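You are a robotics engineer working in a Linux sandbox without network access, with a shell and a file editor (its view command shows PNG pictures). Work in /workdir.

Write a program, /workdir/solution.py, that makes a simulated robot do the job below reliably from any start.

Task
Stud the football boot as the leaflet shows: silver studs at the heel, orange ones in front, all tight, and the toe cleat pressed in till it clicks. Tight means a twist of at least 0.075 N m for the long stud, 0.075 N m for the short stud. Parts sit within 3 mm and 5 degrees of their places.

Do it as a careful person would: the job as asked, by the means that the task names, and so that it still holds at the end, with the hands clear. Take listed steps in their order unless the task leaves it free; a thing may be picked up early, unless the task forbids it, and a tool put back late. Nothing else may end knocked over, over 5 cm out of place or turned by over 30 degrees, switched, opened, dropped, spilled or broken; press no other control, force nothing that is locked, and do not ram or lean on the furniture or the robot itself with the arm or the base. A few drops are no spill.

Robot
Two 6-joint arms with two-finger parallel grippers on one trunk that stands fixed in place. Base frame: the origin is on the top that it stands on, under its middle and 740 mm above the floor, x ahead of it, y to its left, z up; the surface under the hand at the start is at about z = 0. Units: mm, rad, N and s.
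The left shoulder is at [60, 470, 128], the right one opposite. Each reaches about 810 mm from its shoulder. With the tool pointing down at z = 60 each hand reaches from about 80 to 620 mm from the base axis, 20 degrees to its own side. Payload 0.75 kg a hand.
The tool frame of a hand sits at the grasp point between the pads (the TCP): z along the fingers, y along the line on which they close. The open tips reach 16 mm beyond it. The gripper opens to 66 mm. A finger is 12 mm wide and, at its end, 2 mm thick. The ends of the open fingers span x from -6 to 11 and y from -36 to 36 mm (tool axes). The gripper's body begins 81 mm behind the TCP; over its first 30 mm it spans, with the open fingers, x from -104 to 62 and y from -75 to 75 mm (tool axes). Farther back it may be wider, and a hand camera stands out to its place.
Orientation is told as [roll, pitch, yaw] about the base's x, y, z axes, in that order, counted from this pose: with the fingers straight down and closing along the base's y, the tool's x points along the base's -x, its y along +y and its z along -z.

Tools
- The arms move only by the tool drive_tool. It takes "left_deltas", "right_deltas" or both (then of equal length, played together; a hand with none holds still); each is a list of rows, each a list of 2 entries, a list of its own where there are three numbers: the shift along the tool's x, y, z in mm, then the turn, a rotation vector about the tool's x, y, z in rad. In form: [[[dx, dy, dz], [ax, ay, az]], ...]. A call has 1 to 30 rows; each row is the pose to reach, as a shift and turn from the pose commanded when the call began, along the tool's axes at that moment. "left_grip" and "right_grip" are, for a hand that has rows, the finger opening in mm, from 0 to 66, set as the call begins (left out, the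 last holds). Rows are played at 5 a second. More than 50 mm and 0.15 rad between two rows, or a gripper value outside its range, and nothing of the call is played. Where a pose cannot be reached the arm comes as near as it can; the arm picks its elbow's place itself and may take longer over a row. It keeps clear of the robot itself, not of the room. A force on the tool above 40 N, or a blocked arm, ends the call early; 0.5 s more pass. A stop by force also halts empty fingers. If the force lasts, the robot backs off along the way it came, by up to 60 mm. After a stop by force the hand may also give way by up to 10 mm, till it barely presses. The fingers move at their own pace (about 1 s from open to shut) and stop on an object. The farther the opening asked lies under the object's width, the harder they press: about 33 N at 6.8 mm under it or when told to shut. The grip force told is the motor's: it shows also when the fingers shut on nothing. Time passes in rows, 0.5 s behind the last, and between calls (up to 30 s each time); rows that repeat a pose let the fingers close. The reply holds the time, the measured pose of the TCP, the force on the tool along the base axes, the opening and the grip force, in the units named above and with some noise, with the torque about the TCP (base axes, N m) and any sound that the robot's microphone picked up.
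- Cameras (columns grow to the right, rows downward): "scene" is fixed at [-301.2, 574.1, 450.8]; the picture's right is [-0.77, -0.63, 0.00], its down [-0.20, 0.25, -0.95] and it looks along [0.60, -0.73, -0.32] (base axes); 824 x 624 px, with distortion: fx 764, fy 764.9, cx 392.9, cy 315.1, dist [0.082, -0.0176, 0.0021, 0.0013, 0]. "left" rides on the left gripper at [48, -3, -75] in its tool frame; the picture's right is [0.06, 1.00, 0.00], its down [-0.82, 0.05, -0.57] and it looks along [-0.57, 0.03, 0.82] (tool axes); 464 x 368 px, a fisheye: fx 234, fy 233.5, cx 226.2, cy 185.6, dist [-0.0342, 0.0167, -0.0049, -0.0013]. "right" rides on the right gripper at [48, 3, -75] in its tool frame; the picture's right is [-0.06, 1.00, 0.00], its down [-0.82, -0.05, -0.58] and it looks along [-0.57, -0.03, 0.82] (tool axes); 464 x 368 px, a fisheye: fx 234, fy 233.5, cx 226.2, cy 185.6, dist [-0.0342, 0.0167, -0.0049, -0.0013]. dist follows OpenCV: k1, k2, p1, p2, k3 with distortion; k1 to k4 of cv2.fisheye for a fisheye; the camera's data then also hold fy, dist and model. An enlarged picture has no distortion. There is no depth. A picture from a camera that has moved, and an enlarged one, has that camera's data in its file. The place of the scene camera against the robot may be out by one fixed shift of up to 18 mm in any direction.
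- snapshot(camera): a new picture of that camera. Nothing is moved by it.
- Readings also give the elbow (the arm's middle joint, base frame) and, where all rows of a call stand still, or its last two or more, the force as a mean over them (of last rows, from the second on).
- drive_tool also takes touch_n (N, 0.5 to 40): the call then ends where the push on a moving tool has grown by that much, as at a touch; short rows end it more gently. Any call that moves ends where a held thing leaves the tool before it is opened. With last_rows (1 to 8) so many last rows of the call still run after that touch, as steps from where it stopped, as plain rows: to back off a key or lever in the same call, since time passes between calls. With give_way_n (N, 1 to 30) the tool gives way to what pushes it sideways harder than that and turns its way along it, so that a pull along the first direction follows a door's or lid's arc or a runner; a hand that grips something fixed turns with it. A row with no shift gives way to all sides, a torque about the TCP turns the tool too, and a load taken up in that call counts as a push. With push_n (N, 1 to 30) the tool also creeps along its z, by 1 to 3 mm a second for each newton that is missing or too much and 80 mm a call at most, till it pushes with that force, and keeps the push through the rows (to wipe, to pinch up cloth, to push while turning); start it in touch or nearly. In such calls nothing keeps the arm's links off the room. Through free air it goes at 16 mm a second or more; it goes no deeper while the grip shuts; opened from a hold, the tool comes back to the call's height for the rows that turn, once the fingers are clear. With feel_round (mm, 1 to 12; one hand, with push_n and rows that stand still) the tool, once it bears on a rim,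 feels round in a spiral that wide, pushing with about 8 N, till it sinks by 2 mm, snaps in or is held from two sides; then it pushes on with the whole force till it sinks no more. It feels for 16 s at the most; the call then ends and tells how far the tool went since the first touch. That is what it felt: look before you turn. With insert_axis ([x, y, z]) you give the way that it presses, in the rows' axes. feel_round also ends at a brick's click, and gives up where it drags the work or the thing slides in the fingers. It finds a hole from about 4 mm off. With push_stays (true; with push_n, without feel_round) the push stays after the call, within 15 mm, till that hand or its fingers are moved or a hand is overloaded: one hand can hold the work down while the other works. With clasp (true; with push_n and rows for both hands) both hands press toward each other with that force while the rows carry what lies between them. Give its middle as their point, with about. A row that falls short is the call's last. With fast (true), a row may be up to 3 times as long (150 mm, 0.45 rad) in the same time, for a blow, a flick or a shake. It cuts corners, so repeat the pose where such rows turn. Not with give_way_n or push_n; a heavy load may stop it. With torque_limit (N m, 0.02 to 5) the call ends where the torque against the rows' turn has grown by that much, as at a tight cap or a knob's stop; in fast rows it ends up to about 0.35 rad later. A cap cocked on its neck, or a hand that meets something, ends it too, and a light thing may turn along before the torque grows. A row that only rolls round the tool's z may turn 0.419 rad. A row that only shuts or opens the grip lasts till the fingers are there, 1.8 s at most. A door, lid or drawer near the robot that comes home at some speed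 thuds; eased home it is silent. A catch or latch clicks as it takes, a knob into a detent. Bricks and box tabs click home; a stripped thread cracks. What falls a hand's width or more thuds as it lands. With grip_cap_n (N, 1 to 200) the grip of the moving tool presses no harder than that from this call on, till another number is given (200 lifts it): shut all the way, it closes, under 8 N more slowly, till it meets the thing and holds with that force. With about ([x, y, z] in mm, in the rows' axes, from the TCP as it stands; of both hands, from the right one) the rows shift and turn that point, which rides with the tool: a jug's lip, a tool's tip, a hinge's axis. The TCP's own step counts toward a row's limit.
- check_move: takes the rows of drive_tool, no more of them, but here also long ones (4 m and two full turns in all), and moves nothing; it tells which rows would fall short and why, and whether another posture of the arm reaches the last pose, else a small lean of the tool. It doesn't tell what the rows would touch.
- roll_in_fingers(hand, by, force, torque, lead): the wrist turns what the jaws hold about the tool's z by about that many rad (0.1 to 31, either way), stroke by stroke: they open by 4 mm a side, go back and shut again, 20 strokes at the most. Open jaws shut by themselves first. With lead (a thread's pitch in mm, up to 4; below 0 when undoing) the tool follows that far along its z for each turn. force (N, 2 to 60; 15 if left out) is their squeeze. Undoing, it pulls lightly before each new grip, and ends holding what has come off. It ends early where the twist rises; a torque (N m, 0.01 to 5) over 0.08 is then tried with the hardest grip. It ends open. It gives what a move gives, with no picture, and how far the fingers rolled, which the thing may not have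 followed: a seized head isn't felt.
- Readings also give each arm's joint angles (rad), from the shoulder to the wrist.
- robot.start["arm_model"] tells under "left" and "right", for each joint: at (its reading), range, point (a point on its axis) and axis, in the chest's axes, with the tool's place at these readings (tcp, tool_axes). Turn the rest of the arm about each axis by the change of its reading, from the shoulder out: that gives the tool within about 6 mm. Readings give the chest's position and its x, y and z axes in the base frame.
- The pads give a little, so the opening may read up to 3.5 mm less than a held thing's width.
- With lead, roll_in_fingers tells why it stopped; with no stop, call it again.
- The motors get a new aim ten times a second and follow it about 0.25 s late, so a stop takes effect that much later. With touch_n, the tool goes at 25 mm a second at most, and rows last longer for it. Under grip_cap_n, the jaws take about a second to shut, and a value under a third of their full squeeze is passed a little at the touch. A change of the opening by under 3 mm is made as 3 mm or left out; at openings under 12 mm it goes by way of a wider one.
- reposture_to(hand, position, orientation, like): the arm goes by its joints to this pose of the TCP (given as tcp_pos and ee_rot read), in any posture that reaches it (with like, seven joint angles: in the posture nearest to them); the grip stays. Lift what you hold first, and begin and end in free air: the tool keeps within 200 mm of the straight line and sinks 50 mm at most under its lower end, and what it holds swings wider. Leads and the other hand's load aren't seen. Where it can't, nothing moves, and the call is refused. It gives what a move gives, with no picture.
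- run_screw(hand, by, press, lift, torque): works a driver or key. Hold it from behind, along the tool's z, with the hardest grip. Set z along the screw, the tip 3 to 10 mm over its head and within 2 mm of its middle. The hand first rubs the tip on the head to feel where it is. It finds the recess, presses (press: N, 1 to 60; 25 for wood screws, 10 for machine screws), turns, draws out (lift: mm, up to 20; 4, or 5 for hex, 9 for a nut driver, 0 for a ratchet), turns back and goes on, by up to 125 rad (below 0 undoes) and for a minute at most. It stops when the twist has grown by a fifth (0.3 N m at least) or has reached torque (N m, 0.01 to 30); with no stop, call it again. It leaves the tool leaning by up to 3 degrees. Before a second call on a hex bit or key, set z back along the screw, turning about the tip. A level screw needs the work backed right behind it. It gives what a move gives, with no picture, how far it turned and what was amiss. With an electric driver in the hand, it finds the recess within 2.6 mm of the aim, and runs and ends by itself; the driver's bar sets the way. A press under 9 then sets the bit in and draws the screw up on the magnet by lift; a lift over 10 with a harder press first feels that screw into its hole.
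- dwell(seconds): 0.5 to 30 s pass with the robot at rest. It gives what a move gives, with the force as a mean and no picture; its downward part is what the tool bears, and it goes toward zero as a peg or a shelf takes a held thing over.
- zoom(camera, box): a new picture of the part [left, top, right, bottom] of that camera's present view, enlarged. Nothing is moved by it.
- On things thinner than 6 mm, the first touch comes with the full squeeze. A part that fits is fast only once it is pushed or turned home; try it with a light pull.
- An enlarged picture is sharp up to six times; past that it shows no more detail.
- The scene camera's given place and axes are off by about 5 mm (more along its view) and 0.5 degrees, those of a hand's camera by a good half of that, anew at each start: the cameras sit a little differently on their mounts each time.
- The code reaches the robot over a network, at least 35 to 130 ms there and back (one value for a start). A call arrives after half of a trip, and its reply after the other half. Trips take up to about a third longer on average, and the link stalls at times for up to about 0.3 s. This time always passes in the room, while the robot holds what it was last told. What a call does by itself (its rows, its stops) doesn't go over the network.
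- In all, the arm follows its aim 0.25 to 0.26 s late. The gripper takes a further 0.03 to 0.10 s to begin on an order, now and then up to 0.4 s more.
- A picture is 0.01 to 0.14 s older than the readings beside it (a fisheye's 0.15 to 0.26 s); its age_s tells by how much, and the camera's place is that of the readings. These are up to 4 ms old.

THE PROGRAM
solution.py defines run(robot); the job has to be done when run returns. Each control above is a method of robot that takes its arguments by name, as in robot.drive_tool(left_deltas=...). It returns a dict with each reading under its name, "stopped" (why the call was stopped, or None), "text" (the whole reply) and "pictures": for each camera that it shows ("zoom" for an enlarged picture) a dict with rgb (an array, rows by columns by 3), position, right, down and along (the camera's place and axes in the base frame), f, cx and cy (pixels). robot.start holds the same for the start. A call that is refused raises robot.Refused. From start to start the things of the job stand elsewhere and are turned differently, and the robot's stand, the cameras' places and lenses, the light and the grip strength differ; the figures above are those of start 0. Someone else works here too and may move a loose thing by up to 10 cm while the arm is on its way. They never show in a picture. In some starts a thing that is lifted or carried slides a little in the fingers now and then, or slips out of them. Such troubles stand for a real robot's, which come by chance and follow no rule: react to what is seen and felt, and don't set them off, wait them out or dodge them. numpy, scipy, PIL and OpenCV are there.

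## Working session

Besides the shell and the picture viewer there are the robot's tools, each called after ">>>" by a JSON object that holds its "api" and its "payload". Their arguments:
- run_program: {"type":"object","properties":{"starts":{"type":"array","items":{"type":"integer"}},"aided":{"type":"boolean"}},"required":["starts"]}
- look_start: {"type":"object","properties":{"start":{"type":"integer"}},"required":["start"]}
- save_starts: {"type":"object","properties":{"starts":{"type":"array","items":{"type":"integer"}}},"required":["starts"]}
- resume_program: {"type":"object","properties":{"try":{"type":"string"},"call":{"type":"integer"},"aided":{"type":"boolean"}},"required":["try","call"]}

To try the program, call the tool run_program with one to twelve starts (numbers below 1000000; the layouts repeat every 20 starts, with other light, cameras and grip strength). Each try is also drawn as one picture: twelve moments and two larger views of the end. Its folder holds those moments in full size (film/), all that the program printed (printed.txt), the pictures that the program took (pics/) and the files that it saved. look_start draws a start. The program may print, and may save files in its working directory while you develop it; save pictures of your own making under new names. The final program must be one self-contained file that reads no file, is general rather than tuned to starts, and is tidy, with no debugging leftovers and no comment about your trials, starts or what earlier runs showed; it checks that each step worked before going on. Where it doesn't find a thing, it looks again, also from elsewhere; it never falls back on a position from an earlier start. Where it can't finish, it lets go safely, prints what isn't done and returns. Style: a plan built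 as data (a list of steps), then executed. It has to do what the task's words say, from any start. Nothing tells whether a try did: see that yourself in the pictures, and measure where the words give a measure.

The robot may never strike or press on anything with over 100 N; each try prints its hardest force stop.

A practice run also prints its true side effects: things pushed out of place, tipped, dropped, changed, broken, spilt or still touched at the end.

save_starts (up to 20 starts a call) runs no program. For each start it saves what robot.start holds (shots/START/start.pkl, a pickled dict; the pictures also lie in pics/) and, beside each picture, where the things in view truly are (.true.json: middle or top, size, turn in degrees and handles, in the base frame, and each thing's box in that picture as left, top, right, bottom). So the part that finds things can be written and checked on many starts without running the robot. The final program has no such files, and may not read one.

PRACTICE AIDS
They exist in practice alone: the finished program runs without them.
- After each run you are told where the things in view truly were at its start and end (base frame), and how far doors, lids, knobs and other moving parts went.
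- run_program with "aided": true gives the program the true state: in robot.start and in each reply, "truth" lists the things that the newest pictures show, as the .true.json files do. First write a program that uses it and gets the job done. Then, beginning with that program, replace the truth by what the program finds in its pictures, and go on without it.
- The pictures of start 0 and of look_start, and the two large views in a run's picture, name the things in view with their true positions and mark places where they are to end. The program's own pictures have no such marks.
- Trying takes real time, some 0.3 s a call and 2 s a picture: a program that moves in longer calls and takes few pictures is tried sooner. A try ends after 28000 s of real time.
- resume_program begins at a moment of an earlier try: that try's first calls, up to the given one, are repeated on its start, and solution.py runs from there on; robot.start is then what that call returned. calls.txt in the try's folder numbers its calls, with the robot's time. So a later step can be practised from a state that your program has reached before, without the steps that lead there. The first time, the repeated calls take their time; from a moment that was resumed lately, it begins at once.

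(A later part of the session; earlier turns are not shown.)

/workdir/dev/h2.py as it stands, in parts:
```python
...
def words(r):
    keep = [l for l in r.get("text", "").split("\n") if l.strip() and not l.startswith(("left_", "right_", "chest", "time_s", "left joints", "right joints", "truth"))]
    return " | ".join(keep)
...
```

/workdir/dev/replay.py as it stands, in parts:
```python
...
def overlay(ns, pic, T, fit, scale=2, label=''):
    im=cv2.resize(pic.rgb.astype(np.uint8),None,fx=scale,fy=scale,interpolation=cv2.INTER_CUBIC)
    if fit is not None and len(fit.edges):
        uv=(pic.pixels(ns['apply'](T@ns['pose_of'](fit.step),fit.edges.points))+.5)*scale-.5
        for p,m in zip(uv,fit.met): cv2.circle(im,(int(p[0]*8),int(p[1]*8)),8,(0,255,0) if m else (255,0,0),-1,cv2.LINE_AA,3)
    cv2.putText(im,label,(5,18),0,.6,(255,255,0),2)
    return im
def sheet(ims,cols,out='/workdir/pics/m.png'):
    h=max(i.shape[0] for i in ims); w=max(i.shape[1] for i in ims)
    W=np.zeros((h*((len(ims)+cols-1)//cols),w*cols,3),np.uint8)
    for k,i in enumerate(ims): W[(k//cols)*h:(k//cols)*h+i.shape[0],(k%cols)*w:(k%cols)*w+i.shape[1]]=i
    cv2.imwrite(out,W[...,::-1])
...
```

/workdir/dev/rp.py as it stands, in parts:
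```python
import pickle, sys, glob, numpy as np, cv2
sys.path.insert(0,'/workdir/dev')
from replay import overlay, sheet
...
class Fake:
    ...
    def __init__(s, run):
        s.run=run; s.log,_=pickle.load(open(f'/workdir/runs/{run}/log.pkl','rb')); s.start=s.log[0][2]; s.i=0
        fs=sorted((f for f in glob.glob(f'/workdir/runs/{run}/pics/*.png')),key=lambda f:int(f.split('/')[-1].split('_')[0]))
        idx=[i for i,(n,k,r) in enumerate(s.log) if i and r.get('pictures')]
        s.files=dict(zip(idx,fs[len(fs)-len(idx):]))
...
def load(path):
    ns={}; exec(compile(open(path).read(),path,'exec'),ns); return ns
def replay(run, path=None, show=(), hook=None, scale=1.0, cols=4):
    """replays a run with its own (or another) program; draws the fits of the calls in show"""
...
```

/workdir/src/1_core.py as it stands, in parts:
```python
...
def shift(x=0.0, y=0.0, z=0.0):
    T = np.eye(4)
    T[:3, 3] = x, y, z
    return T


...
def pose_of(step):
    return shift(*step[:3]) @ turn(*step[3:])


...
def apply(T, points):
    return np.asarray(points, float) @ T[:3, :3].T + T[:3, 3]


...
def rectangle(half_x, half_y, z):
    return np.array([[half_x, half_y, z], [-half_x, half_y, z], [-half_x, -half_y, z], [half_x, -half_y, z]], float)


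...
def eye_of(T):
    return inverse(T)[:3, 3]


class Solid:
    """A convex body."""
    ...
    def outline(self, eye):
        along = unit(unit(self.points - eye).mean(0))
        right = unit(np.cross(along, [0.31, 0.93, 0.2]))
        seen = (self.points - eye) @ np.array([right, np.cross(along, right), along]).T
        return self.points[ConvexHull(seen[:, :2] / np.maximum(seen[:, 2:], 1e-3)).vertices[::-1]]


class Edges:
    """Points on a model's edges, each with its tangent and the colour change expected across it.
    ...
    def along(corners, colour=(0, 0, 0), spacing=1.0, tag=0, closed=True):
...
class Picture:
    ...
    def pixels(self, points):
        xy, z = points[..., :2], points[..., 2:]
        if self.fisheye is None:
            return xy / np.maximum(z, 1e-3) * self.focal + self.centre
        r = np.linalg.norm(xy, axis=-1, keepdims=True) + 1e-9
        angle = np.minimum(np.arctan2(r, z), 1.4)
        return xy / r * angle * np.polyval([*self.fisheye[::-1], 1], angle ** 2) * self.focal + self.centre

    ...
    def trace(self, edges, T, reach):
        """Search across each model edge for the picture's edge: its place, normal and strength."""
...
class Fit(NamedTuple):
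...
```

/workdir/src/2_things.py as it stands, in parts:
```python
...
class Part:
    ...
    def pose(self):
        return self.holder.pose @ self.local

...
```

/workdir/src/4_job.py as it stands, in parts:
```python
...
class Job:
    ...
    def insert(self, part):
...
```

```bash
cd /workdir && cat > dev/lg.sh <<'EOF'
#!/bin/bash
# lg.sh RUN FROM TO [width]
awk -v a=$2 -v b=$3 '$1>=a && $1<=b' /workdir/runs/$1/log.txt | sed 's/  */ /g; s/\[ /[/g; s/ \]/]/g' | cut -c1-${4:-200}
EOF
chmod +x dev/lg.sh; grep -n "INSERT toe\|SETBACK" runs/018_start*/log.txt | cut -c1-150; grep -h "drive:" runs/018_start*/log.txt | grep -v "torque grew" | cut -c1-260
```

```text
runs/018_start0/log.txt:406: 424  762.3 INSERT toe cleat
runs/018_start0/log.txt:432: 454  802.3 !! SETBACK not yet
runs/018_start0/log.txt:436: 456  805.5 !! SETBACK not yet
runs/018_start0/log.txt:439: 456  805.5 !! SETBACK not yet
runs/018_start1/log.txt:159: 178  299.2 !! SETBACK stopped in row 5 (right hand): the force on the tool passed its limit at 40 N (the readings are fro
runs/018_start1/log.txt:639: 493  842.2 INSERT toe cleat
runs/018_start1/log.txt:684: 525  882.6 !! SETBACK not yet
runs/018_start1/log.txt:690: 527  885.7 !! SETBACK not yet
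runs/018_start1/log.txt:694: 528  887.6 !! SETBACK not yet
runs/018_start13/log.txt:416: 496  930.0 INSERT toe cleat
runs/018_start13/log.txt:439: 526  973.8 !! SETBACK the toe cleat has not gone into its seat
runs/018_start13/log.txt:441: 527  976.2 INSERT toe cleat
runs/018_start13/log.txt:443: 527  976.2 !! SETBACK the toe cleat's seat is out of reach
runs/018_start13/log.txt:445: 527  976.2 INSERT toe cleat
runs/018_start13/log.txt:447: 527  976.2 !! SETBACK the toe cleat's seat is out of reach
runs/018_start18/log.txt:2:   4    2.7 !! SETBACK the left hand's fingertips are not seen well
runs/018_start18/log.txt:5:   8    5.4 !! SETBACK the left hand's fingertips are not seen well
runs/018_start18/log.txt:38:  52   56.0 !! SETBACK the silver stud has not gone into its seat
runs/018_start18/log.txt:433: 494  898.8 INSERT toe cleat
runs/018_start18/log.txt:460: 528  940.0 !! SETBACK the toe cleat is not seen well between the fingers
runs/018_start18/log.txt:462: 529  942.5 INSERT toe cleat
runs/018_start18/log.txt:476: 541  951.0 !! SETBACK the toe cleat has not gone into its seat
runs/018_start18/log.txt:478: 542  953.3 INSERT toe cleat
runs/018_start18/log.txt:492: 558  966.4 !! SETBACK the toe cleat has not gone into its seat
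 452  798.2    drive: heard: snap
 178  299.2    drive: stops so far: 1, the hardest at 40 N | stopped in row 5 (right hand): the force on the tool passed its limit at 40 N (the readings are from after the stop)
 179  301.2    drive: stops so far: 1, the hardest at 40 N
 180  302.5    drive: stops so far: 1, the hardest at 40 N
 182  303.8    drive: stops so far: 1, the hardest at 40 N
 185  305.2    drive: stops so far: 1, the hardest at 40 N
 186  306.4    drive: stops so far: 1, the hardest at 40 N
 187  307.5    drive: stops so far: 1, the hardest at 40 N
 188  308.7    drive: stops so far: 1, the hardest at 40 N
 190  310.6    drive: stops so far: 1, the hardest at 40 N
 193  312.4    drive: stops so far: 1, the hardest at 40 N
 194  314.4    drive: stops so far: 1, the hardest at 40 N
 195  317.6    drive: stops so far: 1, the hardest at 40 N
 197  318.9    drive: stops so far: 1, the hardest at 40 N
 200  320.8    drive: stops so far: 1, the hardest at 40 N
 201  322.0    drive: stops so far: 1, the hardest at 40 N
 202  323.1    drive: stops so far: 1, the hardest at 40 N
 203  324.4    drive: stops so far: 1, the hardest at 40 N
 204  328.6    drive: stops so far: 1, the hardest at 40 N
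 205  332.5    drive: stops so far: 1, the hardest at 40 N
 207  333.8    drive: stops so far: 1, the hardest at 40 N
 208  335.0    drive: stops so far: 1, the hardest at 40 N
 209  336.1    drive: stops so far: 1, the hardest at 40 N
 210  337.3    drive: stops so far: 1, the hardest at 40 N
 211  341.5    drive: stops so far: 1, the hardest at 40 N
 212  345.4    drive: stops so far: 1, the hardest at 40 N
 214  350.1    drive: stops so far: 1, the hardest at 40 N
 215  354.1    drive: stops so far: 1, the hardest at 40 N
 217  358.4    drive: stops so far: 1, the hardest at 40 N
 218  362.3    drive: stops so far: 1, the hardest at 40 N
 220  363.6    drive: stops so far: 1, the hardest at 40 N
 221  364.8    drive: stops so far: 1, the hardest at 40 N
 222  368.9    drive: stops so far: 1, the hardest at 40 N
 223  372.9    drive: stops so far: 1, the hardest at 40 N
 225  377.2    drive: stops so far: 1, the hardest at 40 N
 226  382.0    drive: stops so far: 1, the hardest at 40 N
 228  383.3    drive: stops so far: 1, the hardest at 40 N
 229  384.4    drive: stops so far: 1, the hardest at 40 N
 230  385.6    drive: stops so far: 1, the hardest at 40 N
 231  386.8    drive: stops so far: 1, the hardest at 40 N
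 232  393.5    drive: stops so far: 1, the hardest at 40 N
 233  397.5    drive: stops so far: 1, the hardest at 40 N
 236  402.7    drive: stops so far: 1, the hardest at 40 N
 238  404.0    drive: stops so far: 1, the hardest at 40 N
 239  405.1    drive: stops so far: 1, the hardest at 40 N
 241  408.9    drive: stops so far: 1, the hardest at 40 N
 243  411.0    drive: stops so far: 1, the hardest at 40 N
 244  415.9    drive: stops so far: 1, the hardest at 40 N
 246  418.2    drive: stops so far: 1, the hardest at 40 N
 248  420.1    drive: stops so far: 1, the hardest at 40 N
 251  422.1    drive: stops so far: 1, the hardest at 40 N
 252  423.3    drive: stops so far: 1, the hardest at 40 N
 254  424.6    drive: stops so far: 1, the hardest at 40 N
 255  425.7    drive: stops so far: 1, the hardest at 40 N
 256  426.9    drive: stops so far: 1, the hardest at 40 N
 257  428.6    drive: stops so far: 1, the hardest at 40 N
 258  431.4    drive: stops so far: 1, the hardest at 40 N
 260  434.8    drive: stops so far: 1, the hardest at 40 N
 262  436.1    drive: stops so far: 1, the hardest at 40 N
 265  437.9    drive: stops so far: 1, the hardest at 40 N
 266  439.1    drive: stops so far: 1, the hardest at 40 N
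 267  440.4    drive: stops so far: 1, the hardest at 40 N
 268  441.6    drive: stops so far: 1, the hardest at 40 N
 270  442.9    drive: stops so far: 1, the hardest at 40 N
 271  444.0    drive: stops so far: 1, the hardest at 40 N
 272  445.2    drive: stops so far: 1, the hardest at 40 N
 273  446.4    drive: stops so far: 1, the hardest at 40 N
 275  448.5    drive: stops so far: 1, the hardest at 40 N
 278  449.9    drive: stops so far: 1, the hardest at 40 N
 279  451.8    drive: stops so far: 1, the hardest at 40 N
 280  458.4    drive: stops so far: 1, the hardest at 40 N
 281  459.4    drive: stops so far: 1, the hardest at 40 N
 283  460.8    drive: stops so far: 1, the hardest at 40 N
 286  462.6    drive: stops so far: 1, the hardest at 40 N
 287  463.8    drive: stops so far: 1, the hardest at 40 N
 288  465.0    drive: stops so far: 1, the hardest at 40 N
 289  469.3    drive: stops so far: 1, the hardest at 40 N
 290  473.3    drive: stops so far: 1, the hardest at 40 N
 292  474.6    drive: stops so far: 1, the hardest at 40 N
 293  478.8    drive: stops so far: 1, the hardest at 40 N
 294  482.7    drive: stops so far: 1, the hardest at 40 N
 296  484.0    drive: stops so far: 1, the hardest at 40 N
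 297  488.2    drive: stops so far: 1, the hardest at 40 N
 298  492.1    drive: stops so far: 1, the hardest at 40 N
 300  493.5    drive: stops so far: 1, the hardest at 40 N
 301  494.7    drive: stops so far: 1, the hardest at 40 N
 302  495.8    drive: stops so far: 1, the hardest at 40 N
 303  497.0    drive: stops so far: 1, the hardest at 40 N
 304  501.1    drive: stops so far: 1, the hardest at 40 N
 305  505.1    drive: stops so far: 1, the hardest at 40 N
 307  506.4    drive: stops so far: 1, the hardest at 40 N
 308  507.6    drive: stops so far: 1, the hardest at 40 N
 309  511.9    drive: stops so far: 1, the hardest at 40 N
 310  516.7    drive: stops so far: 1, the hardest at 40 N
 312  521.0    drive: stops so far: 1, the hardest at 40 N
 313  525.8    drive: stops so far: 1, the hardest at 40 N
 315  532.5    drive: stops so far: 1, the hardest at 40 N
 316  537.3    drive: stops so far: 1, the hardest at 40 N
 318  538.6    drive: stops so far: 1, the hardest at 40 N
 319  540.0    drive: stops so far: 1, the hardest at 40 N
 320  541.2    drive: stops so far: 1, the hardest at 40 N
 321  542.4    drive: stops so far: 1, the hardest at 40 N
 323  551.1    drive: stops so far: 1, the hardest at 40 N
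 325  552.4    drive: stops so far: 1, the hardest at 40 N
 326  553.5    drive: stops so far: 1, the hardest at 40 N
 327  554.7    drive: stops so far: 1, the hardest at 40 N
 328  555.9    drive: stops so far: 1, the hardest at 40 N
 330  560.2    drive: stops so far: 1, the hardest at 40 N
 332  562.3    drive: stops so far: 1, the hardest at 40 N
 333  568.0    drive: stops so far: 1, the hardest at 40 N
 335  570.1    drive: stops so far: 1, the hardest at 40 N
 337  572.0    drive: stops so far: 1, the hardest at 40 N
 340  574.1    drive: stops so far: 1, the hardest at 40 N
 341  575.2    drive: stops so far: 1, the hardest at 40 N
 343  576.9    drive: stops so far: 1, the hardest at 40 N
 344  579.7    drive: stops so far: 1, the hardest at 40 N
 346  586.5    drive: stops so far: 1, the hardest at 40 N
 347  588.5    drive: stops so far: 1, the hardest at 40 N
 349  589.9    drive: stops so far: 1, the hardest at 40 N
 352  591.7    drive: stops so far: 1, the hardest at 40 N
 353  592.8    drive: stops so far: 1, the hardest at 40 N
 354  594.0    drive: stops so far: 1, the hardest at 40 N
 355  595.2    drive: stops so far: 1, the hardest at 40 N
 357  596.6    drive: stops so far: 1, the hardest at 40 N
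 358  597.7    drive: stops so far: 1, the hardest at 40 N
 359  598.9    drive: stops so far: 1, the hardest at 40 N
 360  600.1    drive: stops so far: 1, the hardest at 40 N
 362  601.4    drive: stops so far: 1, the hardest at 40 N
 363  602.5    drive: stops so far: 1, the hardest at 40 N
 364  603.7    drive: stops so far: 1, the hardest at 40 N
 366  605.7    drive: stops so far: 1, the hardest at 40 N
 369  607.6    drive: stops so far: 1, the hardest at 40 N
 370  609.5    drive: stops so far: 1, the hardest at 40 N
 371  612.7    drive: stops so far: 1, the hardest at 40 N
 373  614.0    drive: stops so far: 1, the hardest at 40 N
 376  615.9    drive: stops so far: 1, the hardest at 40 N
 377  617.1    drive: stops so far: 1, the hardest at 40 N
 378  621.2    drive: stops so far: 1, the hardest at 40 N
 379  625.2    drive: stops so far: 1, the hardest at 40 N
 381  626.5    drive: stops so far: 1, the hardest at 40 N
 382  630.6    drive: stops so far: 1, the hardest at 40 N
 383  634.6    drive: stops so far: 1, the hardest at 40 N
 385  635.9    drive: stops so far: 1, the hardest at 40 N
 386  637.1    drive: stops so far: 1, the hardest at 40 N
 387  638.2    drive: stops so far: 1, the hardest at 40 N
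 388  642.4    drive: stops so far: 1, the hardest at 40 N
 389  646.4    drive: stops so far: 1, the hardest at 40 N
 391  647.6    drive: stops so far: 1, the hardest at 40 N
 392  651.8    drive: stops so far: 1, the hardest at 40 N
 393  655.8    drive: stops so far: 1, the hardest at 40 N
 395  657.1    drive: stops so far: 1, the hardest at 40 N
 396  661.4    drive: stops so far: 1, the hardest at 40 N
 397  665.8    drive: stops so far: 1, the hardest at 40 N
 399  672.9    drive: stops so far: 1, the hardest at 40 N
 400  677.3    drive: stops so far: 1, the hardest at 40 N
 402  684.0    drive: stops so far: 1, the hardest at 40 N
 403  688.5    drive: stops so far: 1, the hardest at 40 N
 406  693.9    drive: stops so far: 1, the hardest at 40 N
 408  695.2    drive: stops so far: 1, the hardest at 40 N
 409  696.3    drive: stops so far: 1, the hardest at 40 N
 410  697.5    drive: stops so far: 1, the hardest at 40 N
 411  698.6    drive: stops so far: 1, the hardest at 40 N
 413  702.5    drive: stops so far: 1, the hardest at 40 N
 415  704.5    drive: stops so far: 1, the hardest at 40 N
 416  711.3    drive: stops so far: 1, the hardest at 40 N
 417  715.1    drive: stops so far: 1, the hardest at 40 N
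 419  717.2    drive: stops so far: 1, the hardest at 40 N
 421  719.0    drive: stops so far: 1, the hardest at 40 N
 424  720.9    drive: stops so far: 1, the hardest at 40 N
 425  722.1    drive: stops so far: 1, the hardest at 40 N
 427  724.0    drive: stops so far: 1, the hardest at 40 N
 428  726.7    drive: stops so far: 1, the hardest at 40 N
 430  731.3    drive: stops so far: 1, the hardest at 40 N
 432  732.7    drive: stops so far: 1, the hardest at 40 N
 435  734.5    drive: stops so far: 1, the hardest at 40 N
 436  735.7    drive: stops so far: 1, the hardest at 40 N
 437  736.8    drive: stops so far: 1, the hardest at 40 N
 438  738.0    drive: stops so far: 1, the hardest at 40 N
 440  739.3    drive: stops so far: 1, the hardest at 40 N
 441  740.5    drive: stops so far: 1, the hardest at 40 N
 442  741.6    drive: stops so far: 1, the hardest at 40 N
 444  743.5    drive: stops so far: 1, the hardest at 40 N
 447  745.3    drive: stops so far: 1, the hardest at 40 N
 448  747.3    drive: stops so far: 1, the hardest at 40 N
 449  752.5    drive: stops so far: 1, the hardest at 40 N
 451  753.8    drive: stops so far: 1, the hardest at 40 N
 454  755.8    drive: stops so far: 1, the hardest at 40 N
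 455  760.0    drive: stops so far: 1, the hardest at 40 N
 456  764.0    drive: stops so far: 1, the hardest at 40 N
 458  765.2    drive: stops so far: 1, the hardest at 40 N
 459  766.4    drive: stops so far: 1, the hardest at 40 N
 460  770.7    drive: stops so far: 1, the hardest at 40 N
 461  774.6    drive: stops so far: 1, the hardest at 40 N
 463  778.9    drive: stops so far: 1, the hardest at 40 N
 464  782.9    drive: stops so far: 1, the hardest at 40 N
 466  787.2    drive: stops so far: 1, the hardest at 40 N
 467  791.1    drive: stops so far: 1, the hardest at 40 N
 469  792.4    drive: stops so far: 1, the hardest at 40 N
 470  793.6    drive: stops so far: 1, the hardest at 40 N
 471  794.7    drive: stops so far: 1, the hardest at 40 N
 472  798.9    drive: stops so far: 1, the hardest at 40 N
 473  802.9    drive: stops so far: 1, the hardest at 40 N
 475  804.1    drive: stops so far: 1, the hardest at 40 N
 476  810.7    drive: stops so far: 1, the hardest at 40 N
 477  814.8    drive: stops so far: 1, the hardest at 40 N
 479  816.0    drive: stops so far: 1, the hardest at 40 N
 480  817.2    drive: stops so far: 1, the hardest at 40 N
 481  823.8    drive: stops so far: 1, the hardest at 40 N
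 482  827.7    drive: stops so far: 1, the hardest at 40 N
 484  829.0    drive: stops so far: 1, the hardest at 40 N
 486  834.0    drive: stops so far: 1, the hardest at 40 N
 488  835.3    drive: stops so far: 1, the hardest at 40 N
 489  836.5    drive: stops so far: 1, the hardest at 40 N
 491  840.1    drive: stops so far: 1, the hardest at 40 N
 493  842.2    drive: stops so far: 1, the hardest at 40 N
 494  848.8    drive: stops so far: 1, the hardest at 40 N
 496  850.9    drive: stops so far: 1, the hardest at 40 N
 498  852.8    drive: stops so far: 1, the hardest at 40 N
 501  854.7    drive: stops so far: 1, the hardest at 40 N
 502  855.9    drive: stops so far: 1, the hardest at 40 N
 504  857.2    drive: stops so far: 1, the hardest at 40 N
 505  858.4    drive: stops so far: 1, the hardest at 40 N
 506  859.5    drive: stops so far: 1, the hardest at 40 N
 507  861.3    drive: stops so far: 1, the hardest at 40 N
 508  864.1    drive: stops so far: 1, the hardest at 40 N
 510  866.4    drive: stops so far: 1, the hardest at 40 N
 512  868.1    drive: stops so far: 1, the hardest at 40 N
 515  870.0    drive: stops so far: 1, the hardest at 40 N
 516  871.1    drive: stops so far: 1, the hardest at 40 N
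 517  872.3    drive: stops so far: 1, the hardest at 40 N
 518  873.4    drive: stops so far: 1, the hardest at 40 N
 520  875.4    drive: stops so far: 1, the hardest at 40 N
 523  879.0    drive: heard: snap | stops so far: 1, the hardest at 40 N
 524  880.6    drive: stops so far: 1, the hardest at 40 N
 525  882.6    drive: stops so far: 1, the hardest at 40 N
 526  883.7    drive: stops so far: 1, the hardest at 40 N
 527  885.7    drive: stops so far: 1, the hardest at 40 N
 528  887.6    drive: stops so far: 1, the hardest at 40 N
 529  890.6    drive: stops so far: 1, the hardest at 40 N
 530  894.2    drive: stops so far: 1, the hardest at 40 N
 532  896.0    drive: stops so far: 1, the hardest at 40 N
 535  898.5    drive: stops so far: 1, the hardest at 40 N
 536  901.1    drive: stops so far: 1, the hardest at 40 N
 538  902.8    drive: stops so far: 1, the hardest at 40 N
 541  905.4    drive: stops so far: 1, the hardest at 40 N
 542  908.9    drive: stops so far: 1, the hardest at 40 N
 543  912.7    drive: stops so far: 1, the hardest at 40 N
 545  914.1    drive: stops so far: 1, the hardest at 40 N
 548  916.4    drive: stops so far: 1, the hardest at 40 N
 549  918.2    drive: stops so far: 1, the hardest at 40 N
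 551  919.5    drive: stops so far: 1, the hardest at 40 N
 554  921.9    drive: stops so far: 1, the hardest at 40 N
 555  924.5    drive: stops so far: 1, the hardest at 40 N
 557  926.4    drive: stops so far: 1, the hardest at 40 N
 560  928.7    drive: stops so far: 1, the hardest at 40 N
 561  930.3    drive: stops so far: 1, the hardest at 40 N
 563  932.0    drive: stops so far: 1, the hardest at 40 N
 566  934.3    drive: stops so far: 1, the hardest at 40 N
 567  937.4    drive: stops so far: 1, the hardest at 40 N
```

View /workdir/runs/018_start0/film.png

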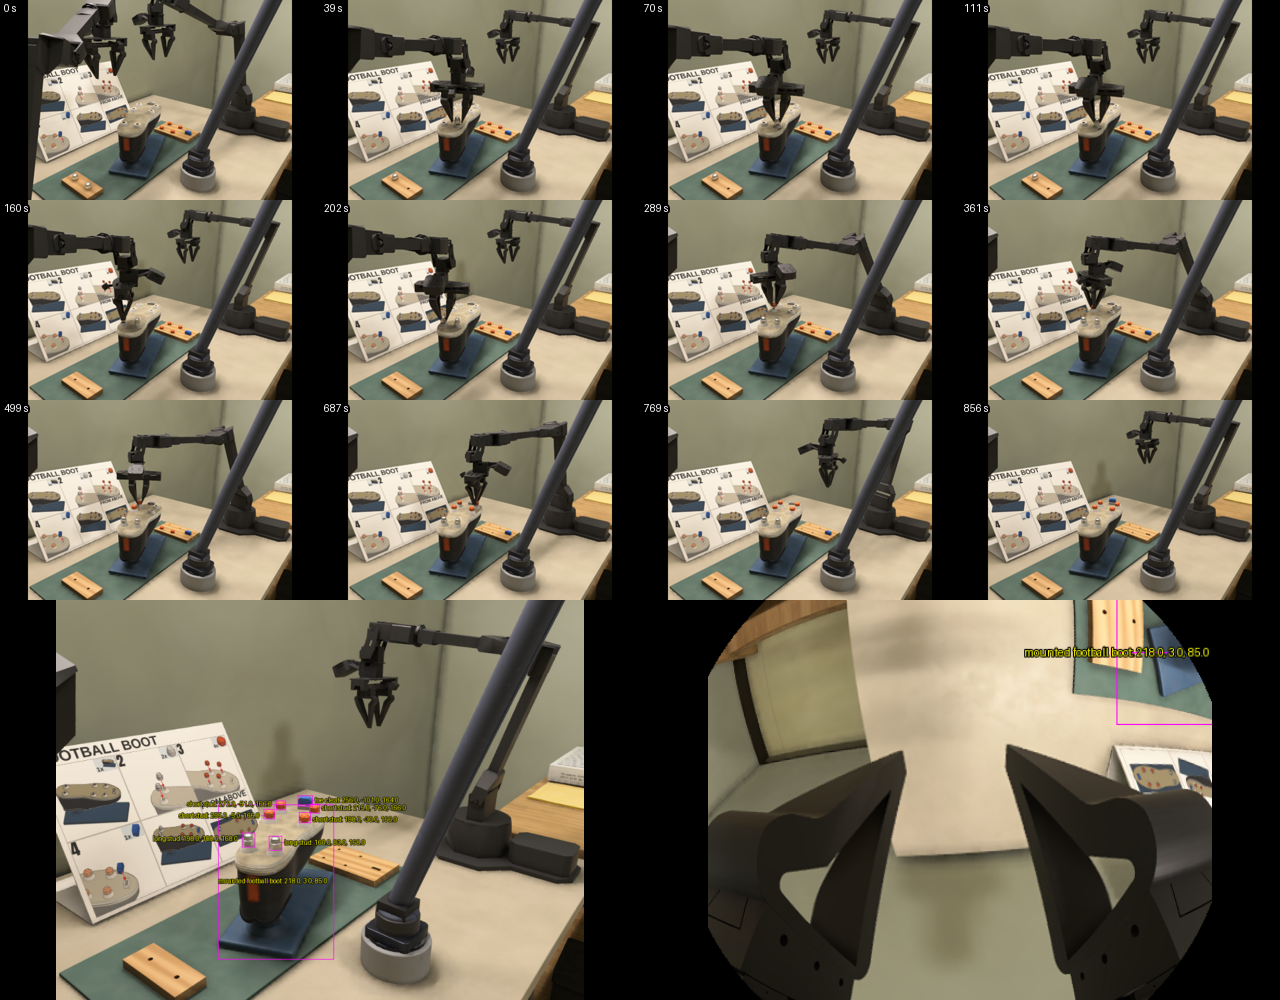

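```bash
cd /workdir && sed -i 's/"right joints", "truth"))\]/"right joints", "truth", "stops so far"))]/' dev/h2.py && sed -i 's/| sed/| grep -v "drive: stops so far: [0-9]*, the hardest at [0-9]* N$" | sed/' dev/lg.sh && dev/lg.sh 018_start1 165 178 190; echo; dev/lg.sh 018_start13 496 526 190
```

```text
 165 284.1 measure orange stud share 0.99 step [0.4 -0.36 -0.17 0.07 0.03 0.09] local [-9.27 -259.58 19.76 0.08 0.08] in tool [2.43 0.01 17.88] [([315.0, -284.0, 23.0], -90.0, 0)]
 165 284.1 settle r [0.08 0.1 0.38]
 166 285.8 grip (5.0, 4) q7 -0.37 F [-1.7, -1.7, -0.4] T [0.04, -0.13, 0.0] gap 14.80 29.40
 168 288.6 measure orange stud share 0.86 step [0.24 0.28 -0.65 -0.16 0.02 -0.13] local [1.94 -0.07 18.15 -119.87 0.16] in tool [1.94 -0.07 18.15] [([315.0, -285.0, 214.0], -90.0, 0)]
 168 288.6 ENTER orange stud 
 170 292.0 track r boot True share 0.92 n 265 step [-3.44 -2.73 0.43] pose [311.28 -23.78 163.39 -90. 0.43]
 172 293.4 measure orange stud share 0.96 step [0.02 -0. 0.07 0.12 -0.18 0.01] local [1.93 -0.08 18.08 -119.88 0.17] in tool [1.93 -0.08 18.08] [([338.0, -45.0, 190.0], -14.0, 0)]
 173 293.4 track r boot True share 0.87 n 273 step [0.05 -0.82 0.5] pose [311.43 -23.62 163.56 -89.96 0.4]
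 176 297.6 settle r [-0.04 -0.1 -0.71]
 177 297.6 track r boot True share 0.86 n 265 step [0.16 -0.41 1.03] pose [311.48 -23.58 163.65 -89.95 0.38]
 177 297.6 off_seat [0.25 8.31]
 178 299.2 drive: stops so far: 1, the hardest at 40 N | stopped in row 5 (right hand): the force on the tool passed its limit at 40 N (the readings are from after the stop)
 178 299.2 !! SETBACK stopped in row 5 (right hand): the force on the tool passed its limit at 40 N (the readings are from after the stop); the commanded pose is now the measured one
 178 299.2 RECOVER

 496 930.0 INSERT toe cleat
 496 930.0 route toe cleat None
 496 930.0 route toe cleat ('right', array([0. , 7.67, 17.35, -90. , 22.]), 24.5)
 496 930.0 FETCH toe cleat right hand 
 499 942.0 track r kit board True share 1.00 n 216 step [1.45 0.91 0.24] pose [275.85 -27.07 -0.01 -0.56 0.07]
 501 944.1 track r kit board True share 1.00 n 218 step [0.74 0.4 -0.05] pose [275.86 -27.06 -0.02 -0.56 0.07]
 503 946.1 track r kit board True share 1.00 n 215 step [0.68 0.33 0.62] pose [275.86 -27.07 -0.02 -0.56 0.07]
 504 946.1 measure toe cleat share 0.89 step [-0.31 -0.08 2.11 -1.55 -0.06 0.09] local [-65.31 -232.58 22.11 0.09 1.55] in tool [-7.14 1.89 37.12] [([210.0, -257.0, 24.0], -90.0, 0)]
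 507 950.6 settle r [-0.3 -0.05 -0.04]
 508 950.6 measure toe cleat share 0.67 step [-0.97 0.09 2.11 0.06 0. 0.02] local [-66.27 -232.49 24.21 0.11 0.06] in tool [1.28 0.67 16.92] [([210.0, -257.0, 24.0], -90.0, 0)]
 509 952.1 settle r [-0.16 0.1 -0.47]
 510 953.7 grip (13.5, 4) q7 -0.35 F [-0.8, 0.8, -0.3] T [-0.02, 0.01, 0.01] gap 23.80 33.10
 512 956.5 measure toe cleat share 0.80 step [0.58 -0.02 1.12 0.23 0.19 -0.11] local [1.06 -0.58 17.92 -89.97 22.23] in tool [1.06 -0.58 17.92] [([212.0, -257.0, 214.0], -90.0, 0)]
 512 956.5 ENTER toe cleat 
 515 964.3 track r boot True share 0.94 n 214 step [0.63 -1.16 -1.11] pose [273.12 96.63 164.35 5.53 0.23]
 517 965.9 measure toe cleat share 0.77 step [-0.04 0.09 -0.12 0.14 0.01 0.02] local [0.92 -0.53 18. -89.99 22.36] in tool [0.92 -0.53 18.] [([228.0, 94.0, 177.0], 95.0, 0)]
 518 965.9 track r boot True share 0.96 n 221 step [0.31 -0.24 0.19] pose [273.12 96.46 164.33 5.55 0.24]
 522 971.4 settle r [-0.16 -0.38 1.8]
 523 971.4 track r boot True share 0.97 n 175 step [0.26 -0.48 -0.21] pose [273.15 96.4 164.34 5.53 0.23]
 523 971.4 off_seat [0.35 9.95]
 525 973.8 track r boot True share 0.96 n 180 step [-0.26 -0.67 -0.04] pose [273.16 96.36 164.37 5.54 0.21]
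 526 973.8 measure toe cleat share 0.81 step [-0.31 0.73 -0.03 3.24 -0.06 -0.04] local [0.23 -0.23 17.75 -89.92 25.6] in tool [0.23 -0.23 17.75] [([227.0, 94.0, 165.0], 96.0, 1)]
 526 973.8 off_seat [1.05 9.75]
 526 973.8 !! SETBACK the toe cleat has not gone into its seat
 526 973.8 RECOVER
```

```bash
cd /workdir && for s in 0 1 13 18; do echo == $s; awk '/ENTER/{e=1; printf "\n%s %s: ", $1,$4} /SCREW|INSPECT|PRESS/{e=0} e&&/off_seat/{printf "%s ", substr($0,index($0,"["))}' runs/018_start$s/log.txt; echo; done | sed 's/  */ /g'; dev/lg.sh 018_start18 40 52 190;  dev/lg.sh 018_start18 504 558 170 | grep -v settle
```

```text
== 0

25 silver: [0.13 9.57] [0.4 3.98] 
94 silver: [ 1.51 10.55] [ 0.31 10.21] [0.5 4.45] 
162 orange: [0.25 8.93] [0.46 4.44] 
230 orange: [0.71 9.66] [0.51 4.68] 
300 orange: [ 0.69 10.97] [0.53 4.99] 
369 orange: [0.2 9.61] [0.58 4.86] 
438 toe: [0.58 8.14] [0.79 4. ] 
== 1

24 silver: [0.68 9.97] [0.41 4.32] 
90 silver: [ 0.54 10.34] [0.5 4.75] 
168 orange: [0.25 8.31] 
179 orange: [0.69 9.43] [0.54 4.37] 
259 orange: [1.08 7.87] [ 0.57 10.09] [0.83 5.18] 
345 orange: [ 0.93 10.98] [1.04 9.83] [ 0.55 10.52] [0.59 4.42] 
429 orange: [ 1.08 11.99] [0.4 9.73] [0.59 4.75] 
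509 toe: [0.13 6.43] [0.95 4.28] 
== 13

24 silver: [0.29 9.98] [0.43 5.01] 
107 silver: [ 0.55 11.48] [0.43 4.38] 
184 orange: [1.02 3.58] [1.09 3.53] [0.83 9.01] [0.89 3.46] 
269 orange: [ 0.17 10.42] [0.33 4.52] 
350 orange: [ 1.71 13.46] [0.54 9.93] [0.17 4.92] 
438 orange: [0.09 9.67] [0.07 4.68] 
512 toe: [0.35 9.95] [1.05 9.75] 
527 toe: 
527 toe: 
== 18

33 silver: [0.86 7.04] [ 0.53 11.97] [0.82 7.32] 
53 silver: [0.52 9.84] [0.59 5.19] 
130 silver: [0.26 9.84] [0.31 5.22] 
210 orange: [0.63 9.74] [0.71 4.45] 
282 orange: [0.36 9.9 ] [0.53 4.47] 
352 orange: [ 0.13 10.32] [0.74 4.69] 
431 orange: [ 1.17 10.96] [ 0.93 10.36] [ 0.18 10.03] [0.51 4.7 ] 
508 toe: [0.87 8.64] [0.83 7.33] [0.5 8.24] 
529 toe: [0.84 8. ] [0.62 7.86] [0.58 6.45] 
542 toe: [0.82 7.72] [0.71 7.81] [0.56 6.36] 
 43 49.0 settle l [-0.94 0.19 -3.06]
 44 49.0 track l boot True share 1.00 n 76 step [0.34 -0.73 0.26] pose [230.62 -56.21 162.89 161.57 0.74]
 44 49.0 off_seat [0.86 7.04]
 48 53.9 settle l [-0.43 -0.33 2.09]
 49 53.9 track l boot True share 0.97 n 71 step [-0.28 0.26 -0.] pose [230.67 -56.17 162.89 161.54 0.74]
 49 53.9 off_seat [0.53 11.97]
 51 56.0 track l boot True share 1.00 n 73 step [-0.12 -0.02 -0.24] pose [230.91 -55.97 162.88 161.59 0.77]
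 52 56.0 measure silver stud share 0.90 step [1.16 0.05 1.55 0.25 -0.17 -0.01] local [-0.86 0.1 19.9 179.99 28.99] in tool [-0.86 0.1 19.9] [([317.0, -105.0, 175.0], 42.0, 1)]
 52 56.0 off_seat [0.82 7.32]
 52 56.0 !! SETBACK the silver stud has not gone into its seat
 52 56.0 RECOVER
 504 913.3 measure toe cleat share 0.63 step [1.69 0.08 0.15 -0.04 0.03 0.02] local [-65.69 -232.19 24.32 0.14 0.05] in tool [1.02 0.06 17.27] [([210.0, -257.0, 24.0], -9
 506 916.5 grip (0.09999999999999964, 4) q7 1.00 F [-0.8, 0.6, 0.4] T [-0.14, 0.07, 0.02] gap 10.90 32.50
 508 919.4 measure toe cleat share 0.71 step [-0.43 0.17 -0.11 -0.08 -1.86 0.19] local [2.73 0.17 17.61 179.8 1.86] in tool [2.73 0.17 17.61] [([210.0, -257.0, 213.0], -9
 508 919.4 ENTER toe cleat 
 510 924.0 track r boot True share 0.94 n 352 step [3.78 4.91 0.63] pose [217.1 -78.23 161.77 167.26 0.52]
 512 925.8 measure toe cleat share 0.60 step [-0.09 0.02 0.33 0. -0.16 -0.06] local [2.84 0.18 17.29 179.86 2.02] in tool [2.84 0.18 17.29] [([109.0, -50.0, 183.0], -12.0
 513 925.8 track r boot True share 0.91 n 244 step [0.16 0.26 0.24] pose [216.76 -78.51 161.76 167.37 0.54]
 518 931.3 track r boot True share 0.85 n 225 step [-0.46 -0.49 0.2] pose [216.68 -78.54 161.75 167.4 0.55]
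 518 931.3 off_seat [0.87 8.64]
 523 936.4 track r boot True share 0.85 n 228 step [0.42 -0.55 -0.17] pose [216.54 -78.47 161.73 167.34 0.56]
 523 936.4 off_seat [0.83 7.33]
 525 937.8 track r boot True share 0.84 n 227 step [-0.13 -0.11 0.12] pose [216.47 -78.44 161.73 167.31 0.57]
 525 937.8 off_seat [0.5 8.24]
 527 940.0 track r boot True share 0.82 n 228 step [0.42 -0.1 -0.1] pose [216.31 -78.48 161.72 167.28 0.57]
 528 940.0 measure toe cleat share 0.60 step [0.11 -0.03 -0.27 -0.01 -0.28 -0.1] local [2.72 0.16 17.56 179.96 2.29] in tool [2.72 0.16 17.56] [([110.0, -49.0, 163.0], -1
 528 940.0 !! SETBACK the toe cleat is not seen well between the fingers
 528 940.0 RECOVER
 529 942.5 INSERT toe cleat
 529 942.5 ENTER toe cleat 
 531 943.7 track r boot True share 0.93 n 287 step [0.28 0.29 0.33] pose [215.91 -78.53 161.74 167.37 0.58]
 533 945.5 measure toe cleat share 0.60 step [0.04 -0.03 -0.13 -0.08 -0.09 0.02] local [2.79 0.16 17.41 179.84 2.12] in tool [2.79 0.16 17.41] [([111.0, -49.0, 182.0], -1
 534 945.5 track r boot True share 0.91 n 234 step [0.03 -0.33 0.46] pose [215.7 -78.42 161.74 167.37 0.59]
 536 947.6 track r boot True share 0.85 n 226 step [0.03 -0.61 -0.25] pose [215.47 -78.27 161.69 167.31 0.61]
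 536 947.6 off_seat [0.84 8.]
 538 949.0 track r boot True share 0.86 n 229 step [-0.32 -0.05 0.12] pose [215.46 -78.16 161.69 167.28 0.62]
 538 949.0 off_seat [0.62 7.86]
 540 951.0 track r boot True share 0.83 n 228 step [0.43 0.16 -0.24] pose [215.27 -78.15 161.69 167.26 0.61]
 541 951.0 measure toe cleat share 0.60 step [0.06 -0.01 -0.28 0.03 0.45 -0.15] local [2.72 0.14 17.69 180. 1.67] in tool [2.72 0.14 17.69] [([110.0, -48.0, 163.0], -13.0
 541 951.0 off_seat [0.58 6.45]
 541 951.0 !! SETBACK the toe cleat has not gone into its seat
 541 951.0 RECOVER
 542 953.3 INSERT toe cleat
 542 953.3 ENTER toe cleat 
 544 954.5 track r boot True share 0.94 n 306 step [0.05 0.24 0.5] pose [215.34 -78.47 161.7 167.25 0.6]
 546 956.4 measure toe cleat share 0.60 step [-0.07 0.01 0.33 -0.05 -0.62 0.14] local [2.8 0.16 17.36 179.85 2.28] in tool [2.8 0.16 17.36] [([110.0, -48.0, 183.0], -13.0
 547 956.4 track r boot True share 0.93 n 239 step [0.02 -0.52 0.21] pose [215.06 -78.32 161.68 167.23 0.62]
 552 961.9 track r boot True share 0.86 n 226 step [-0.39 -0.23 0.08] pose [215.08 -78.25 161.67 167.25 0.63]
 552 961.9 off_seat [0.82 7.72]
 555 964.5 track r boot True share 0.83 n 226 step [-0.15 -0.08 0.22] pose [215.06 -78.12 161.67 167.24 0.64]
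 555 964.5 off_seat [0.71 7.81]
 557 966.4 track r boot True share 0.83 n 228 step [0.36 -0.15 -0.36] pose [214.89 -78.09 161.66 167.24 0.64]
 558 966.4 measure toe cleat share 0.60 step [0.04 -0.02 -0.3 -0.01 0.86 -0.1] local [2.75 0.14 17.66 179.96 1.43] in tool [2.75 0.14 17.66] [([110.0, -48.0, 163.0], -13.
 558 966.4 off_seat [0.56 6.36]
 558 966.4 !! SETBACK the toe cleat has not gone into its seat
 558 966.4 RECOVER
```

```bash
cd /workdir && cat > dev/c1.py <<'EOF'
import sys; sys.path.insert(0,'/workdir/dev')
from rp import *
out=[]
for run in sys.argv[1:]:
    def hook(ns,F):
        W=ns['World']; m0=W.measure
        def measure(s,hand,part,pic,spread):
            r=m0(s,hand,part,pic,spread)
            out.append(dict(run=run,i=F.i,name=part.name,holder=getattr(part.holder,'name',''),state=part.state,file=F.files[F.i],data={k:v for k,v in F.log[F.i][2]['pictures']['zoom'].items()},
               cam=ns['inverse'](hand.pose@hand.mount),holder_pose=part.holder.pose,local=part.local.copy(),mount=hand.mount,gap=hand.gap,spread=spread,share=r[1],res=r[0]))
            return r
        W.measure=measure
    import io,contextlib
    with contextlib.redirect_stdout(io.StringIO()):
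        try: replay(run,hook=hook)
        except Exception as e: print(e,file=sys.stderr)
pickle.dump(out,open('/tmp/zooms_%s.pkl'%sys.argv[1],'wb')); print(len(out))
EOF
time (python dev/c1.py 018_start0 018_start13 & python dev/c1.py 018_start1 018_start18; wait)
```

```text
203
209
real	0m58.620s
user	1m54.711s
sys	0m0.982s
```

```bash
cd /workdir && cat > dev/c2.py <<'EOF'
import sys; sys.path.insert(0,'/workdir/dev')
from rp import *
from scipy.optimize import least_squares
ns={}; exec(''.join(open(f).read() for f in sorted(glob.glob('/workdir/src/*.py'))),ns); globals().update(ns)
np.set_printoptions(precision=2,suppress=True,linewidth=200)
Z=[z for f in glob.glob('/tmp/zooms_*.pkl') for z in pickle.load(open(f,'rb'))]
Z=[z for z in Z if z['name']=='toe cleat' and z['holder']=='kit board']
views=[]
for z in Z:
    pic=Picture({**z['data'],'rgb':cv2.imread(z['file'])[...,::-1]})
    views.append((pic,z['cam']@z['holder_pose']@shift(-65,-232.5,20)))
F=__import__('replay').Fake('014_start4')
views+=[(Picture(F.log[i][2]['pictures']['zoom']),T) for p,i,T in F.extra0[6:10]]
def pts(P): return np.vstack([rectangle(P[0]-P[5],P[1]-P[5],0),rectangle(P[0],P[1],P[5]),rectangle(P[0],P[1],P[2]),rectangle(P[3],P[1],P[4]-P[5]),rectangle(P[3],P[1]-P[5],P[4])])
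P=np.array([12.5,5.8,9.6,8.6,14.5,.6]); n=6; D=np.zeros((len(views),6))
for reach in (14,8,5,3,3):
    data=[]
    for (pic,T),d in zip(views,D):
        Tn=T@pose_of(d); E=Edges.along(Solid(pts(P)).outline(eye_of(Tn)),(0.7,0,-0.7),.8); f,_,s=pic.trace(E,Tn,reach); data.append(f[s>5])
    def res(x):
        d=x[n:].reshape(-1,6); out=[]
        for (pic,T),e,f in zip(views,d,data):
            h=ConvexHull(pic.pixels(apply(T@pose_of(e),pts(x[:n])))).equations; out.append((f@h[:,:2].T+h[:,2]).max(1))
        return np.concatenate(out+[(d/[.5,.5,.15,.003,.003,.01]).ravel()*reach/4*.5,(x[:n]-P)*.1])
    s=least_squares(res,np.r_[P,D.ravel()],loss='soft_l1',f_scale=reach/4,max_nfev=10,x_scale='jac'); P=s.x[:n]; D=s.x[n:].reshape(-1,6)
    print(P,np.median(np.abs(s.fun)))
print(D[:,:3].T)
ims=[]
for (pic,T),d in zip(views,D):
    E=Edges.along(Solid(pts(P)).outline(eye_of(T@pose_of(d))),spacing=.8); ims.append(overlay(ns,pic,T,Fit(d,None,E,np.ones(len(E),bool)),.7))
sheet(ims,4)
EOF
python dev/c2.py
```

```text
[12.4   5.82  9.26  8.64 14.96  1.07] 0.7432081394049277
[12.4   5.82  9.1   8.68 14.95  1.06] 0.7354448761248591
[12.42  5.81  9.07  8.65 15.04  1.08] 0.5997216748706151
[12.41  5.82  9.14  8.61 15.06  1.08] 0.4570811875680221
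[12.42  5.82  9.12  8.61 15.06  1.08] 0.462409222269514
[[ 0.17  0.34  0.33  0.86  0.19  0.35 -0.29 -0.24 -0.24 -0.19 -1.08 -0.01]
 [ 0.26  0.29  0.25  0.18  0.33 -0.44  0.24  0.19 -0.09  0.62  0.85  0.88]
 [-0.3  -0.13  0.72 -0.21  0.92 -0.23  1.15  1.01  0.43 -0.15 -0.96 -0.95]]
```

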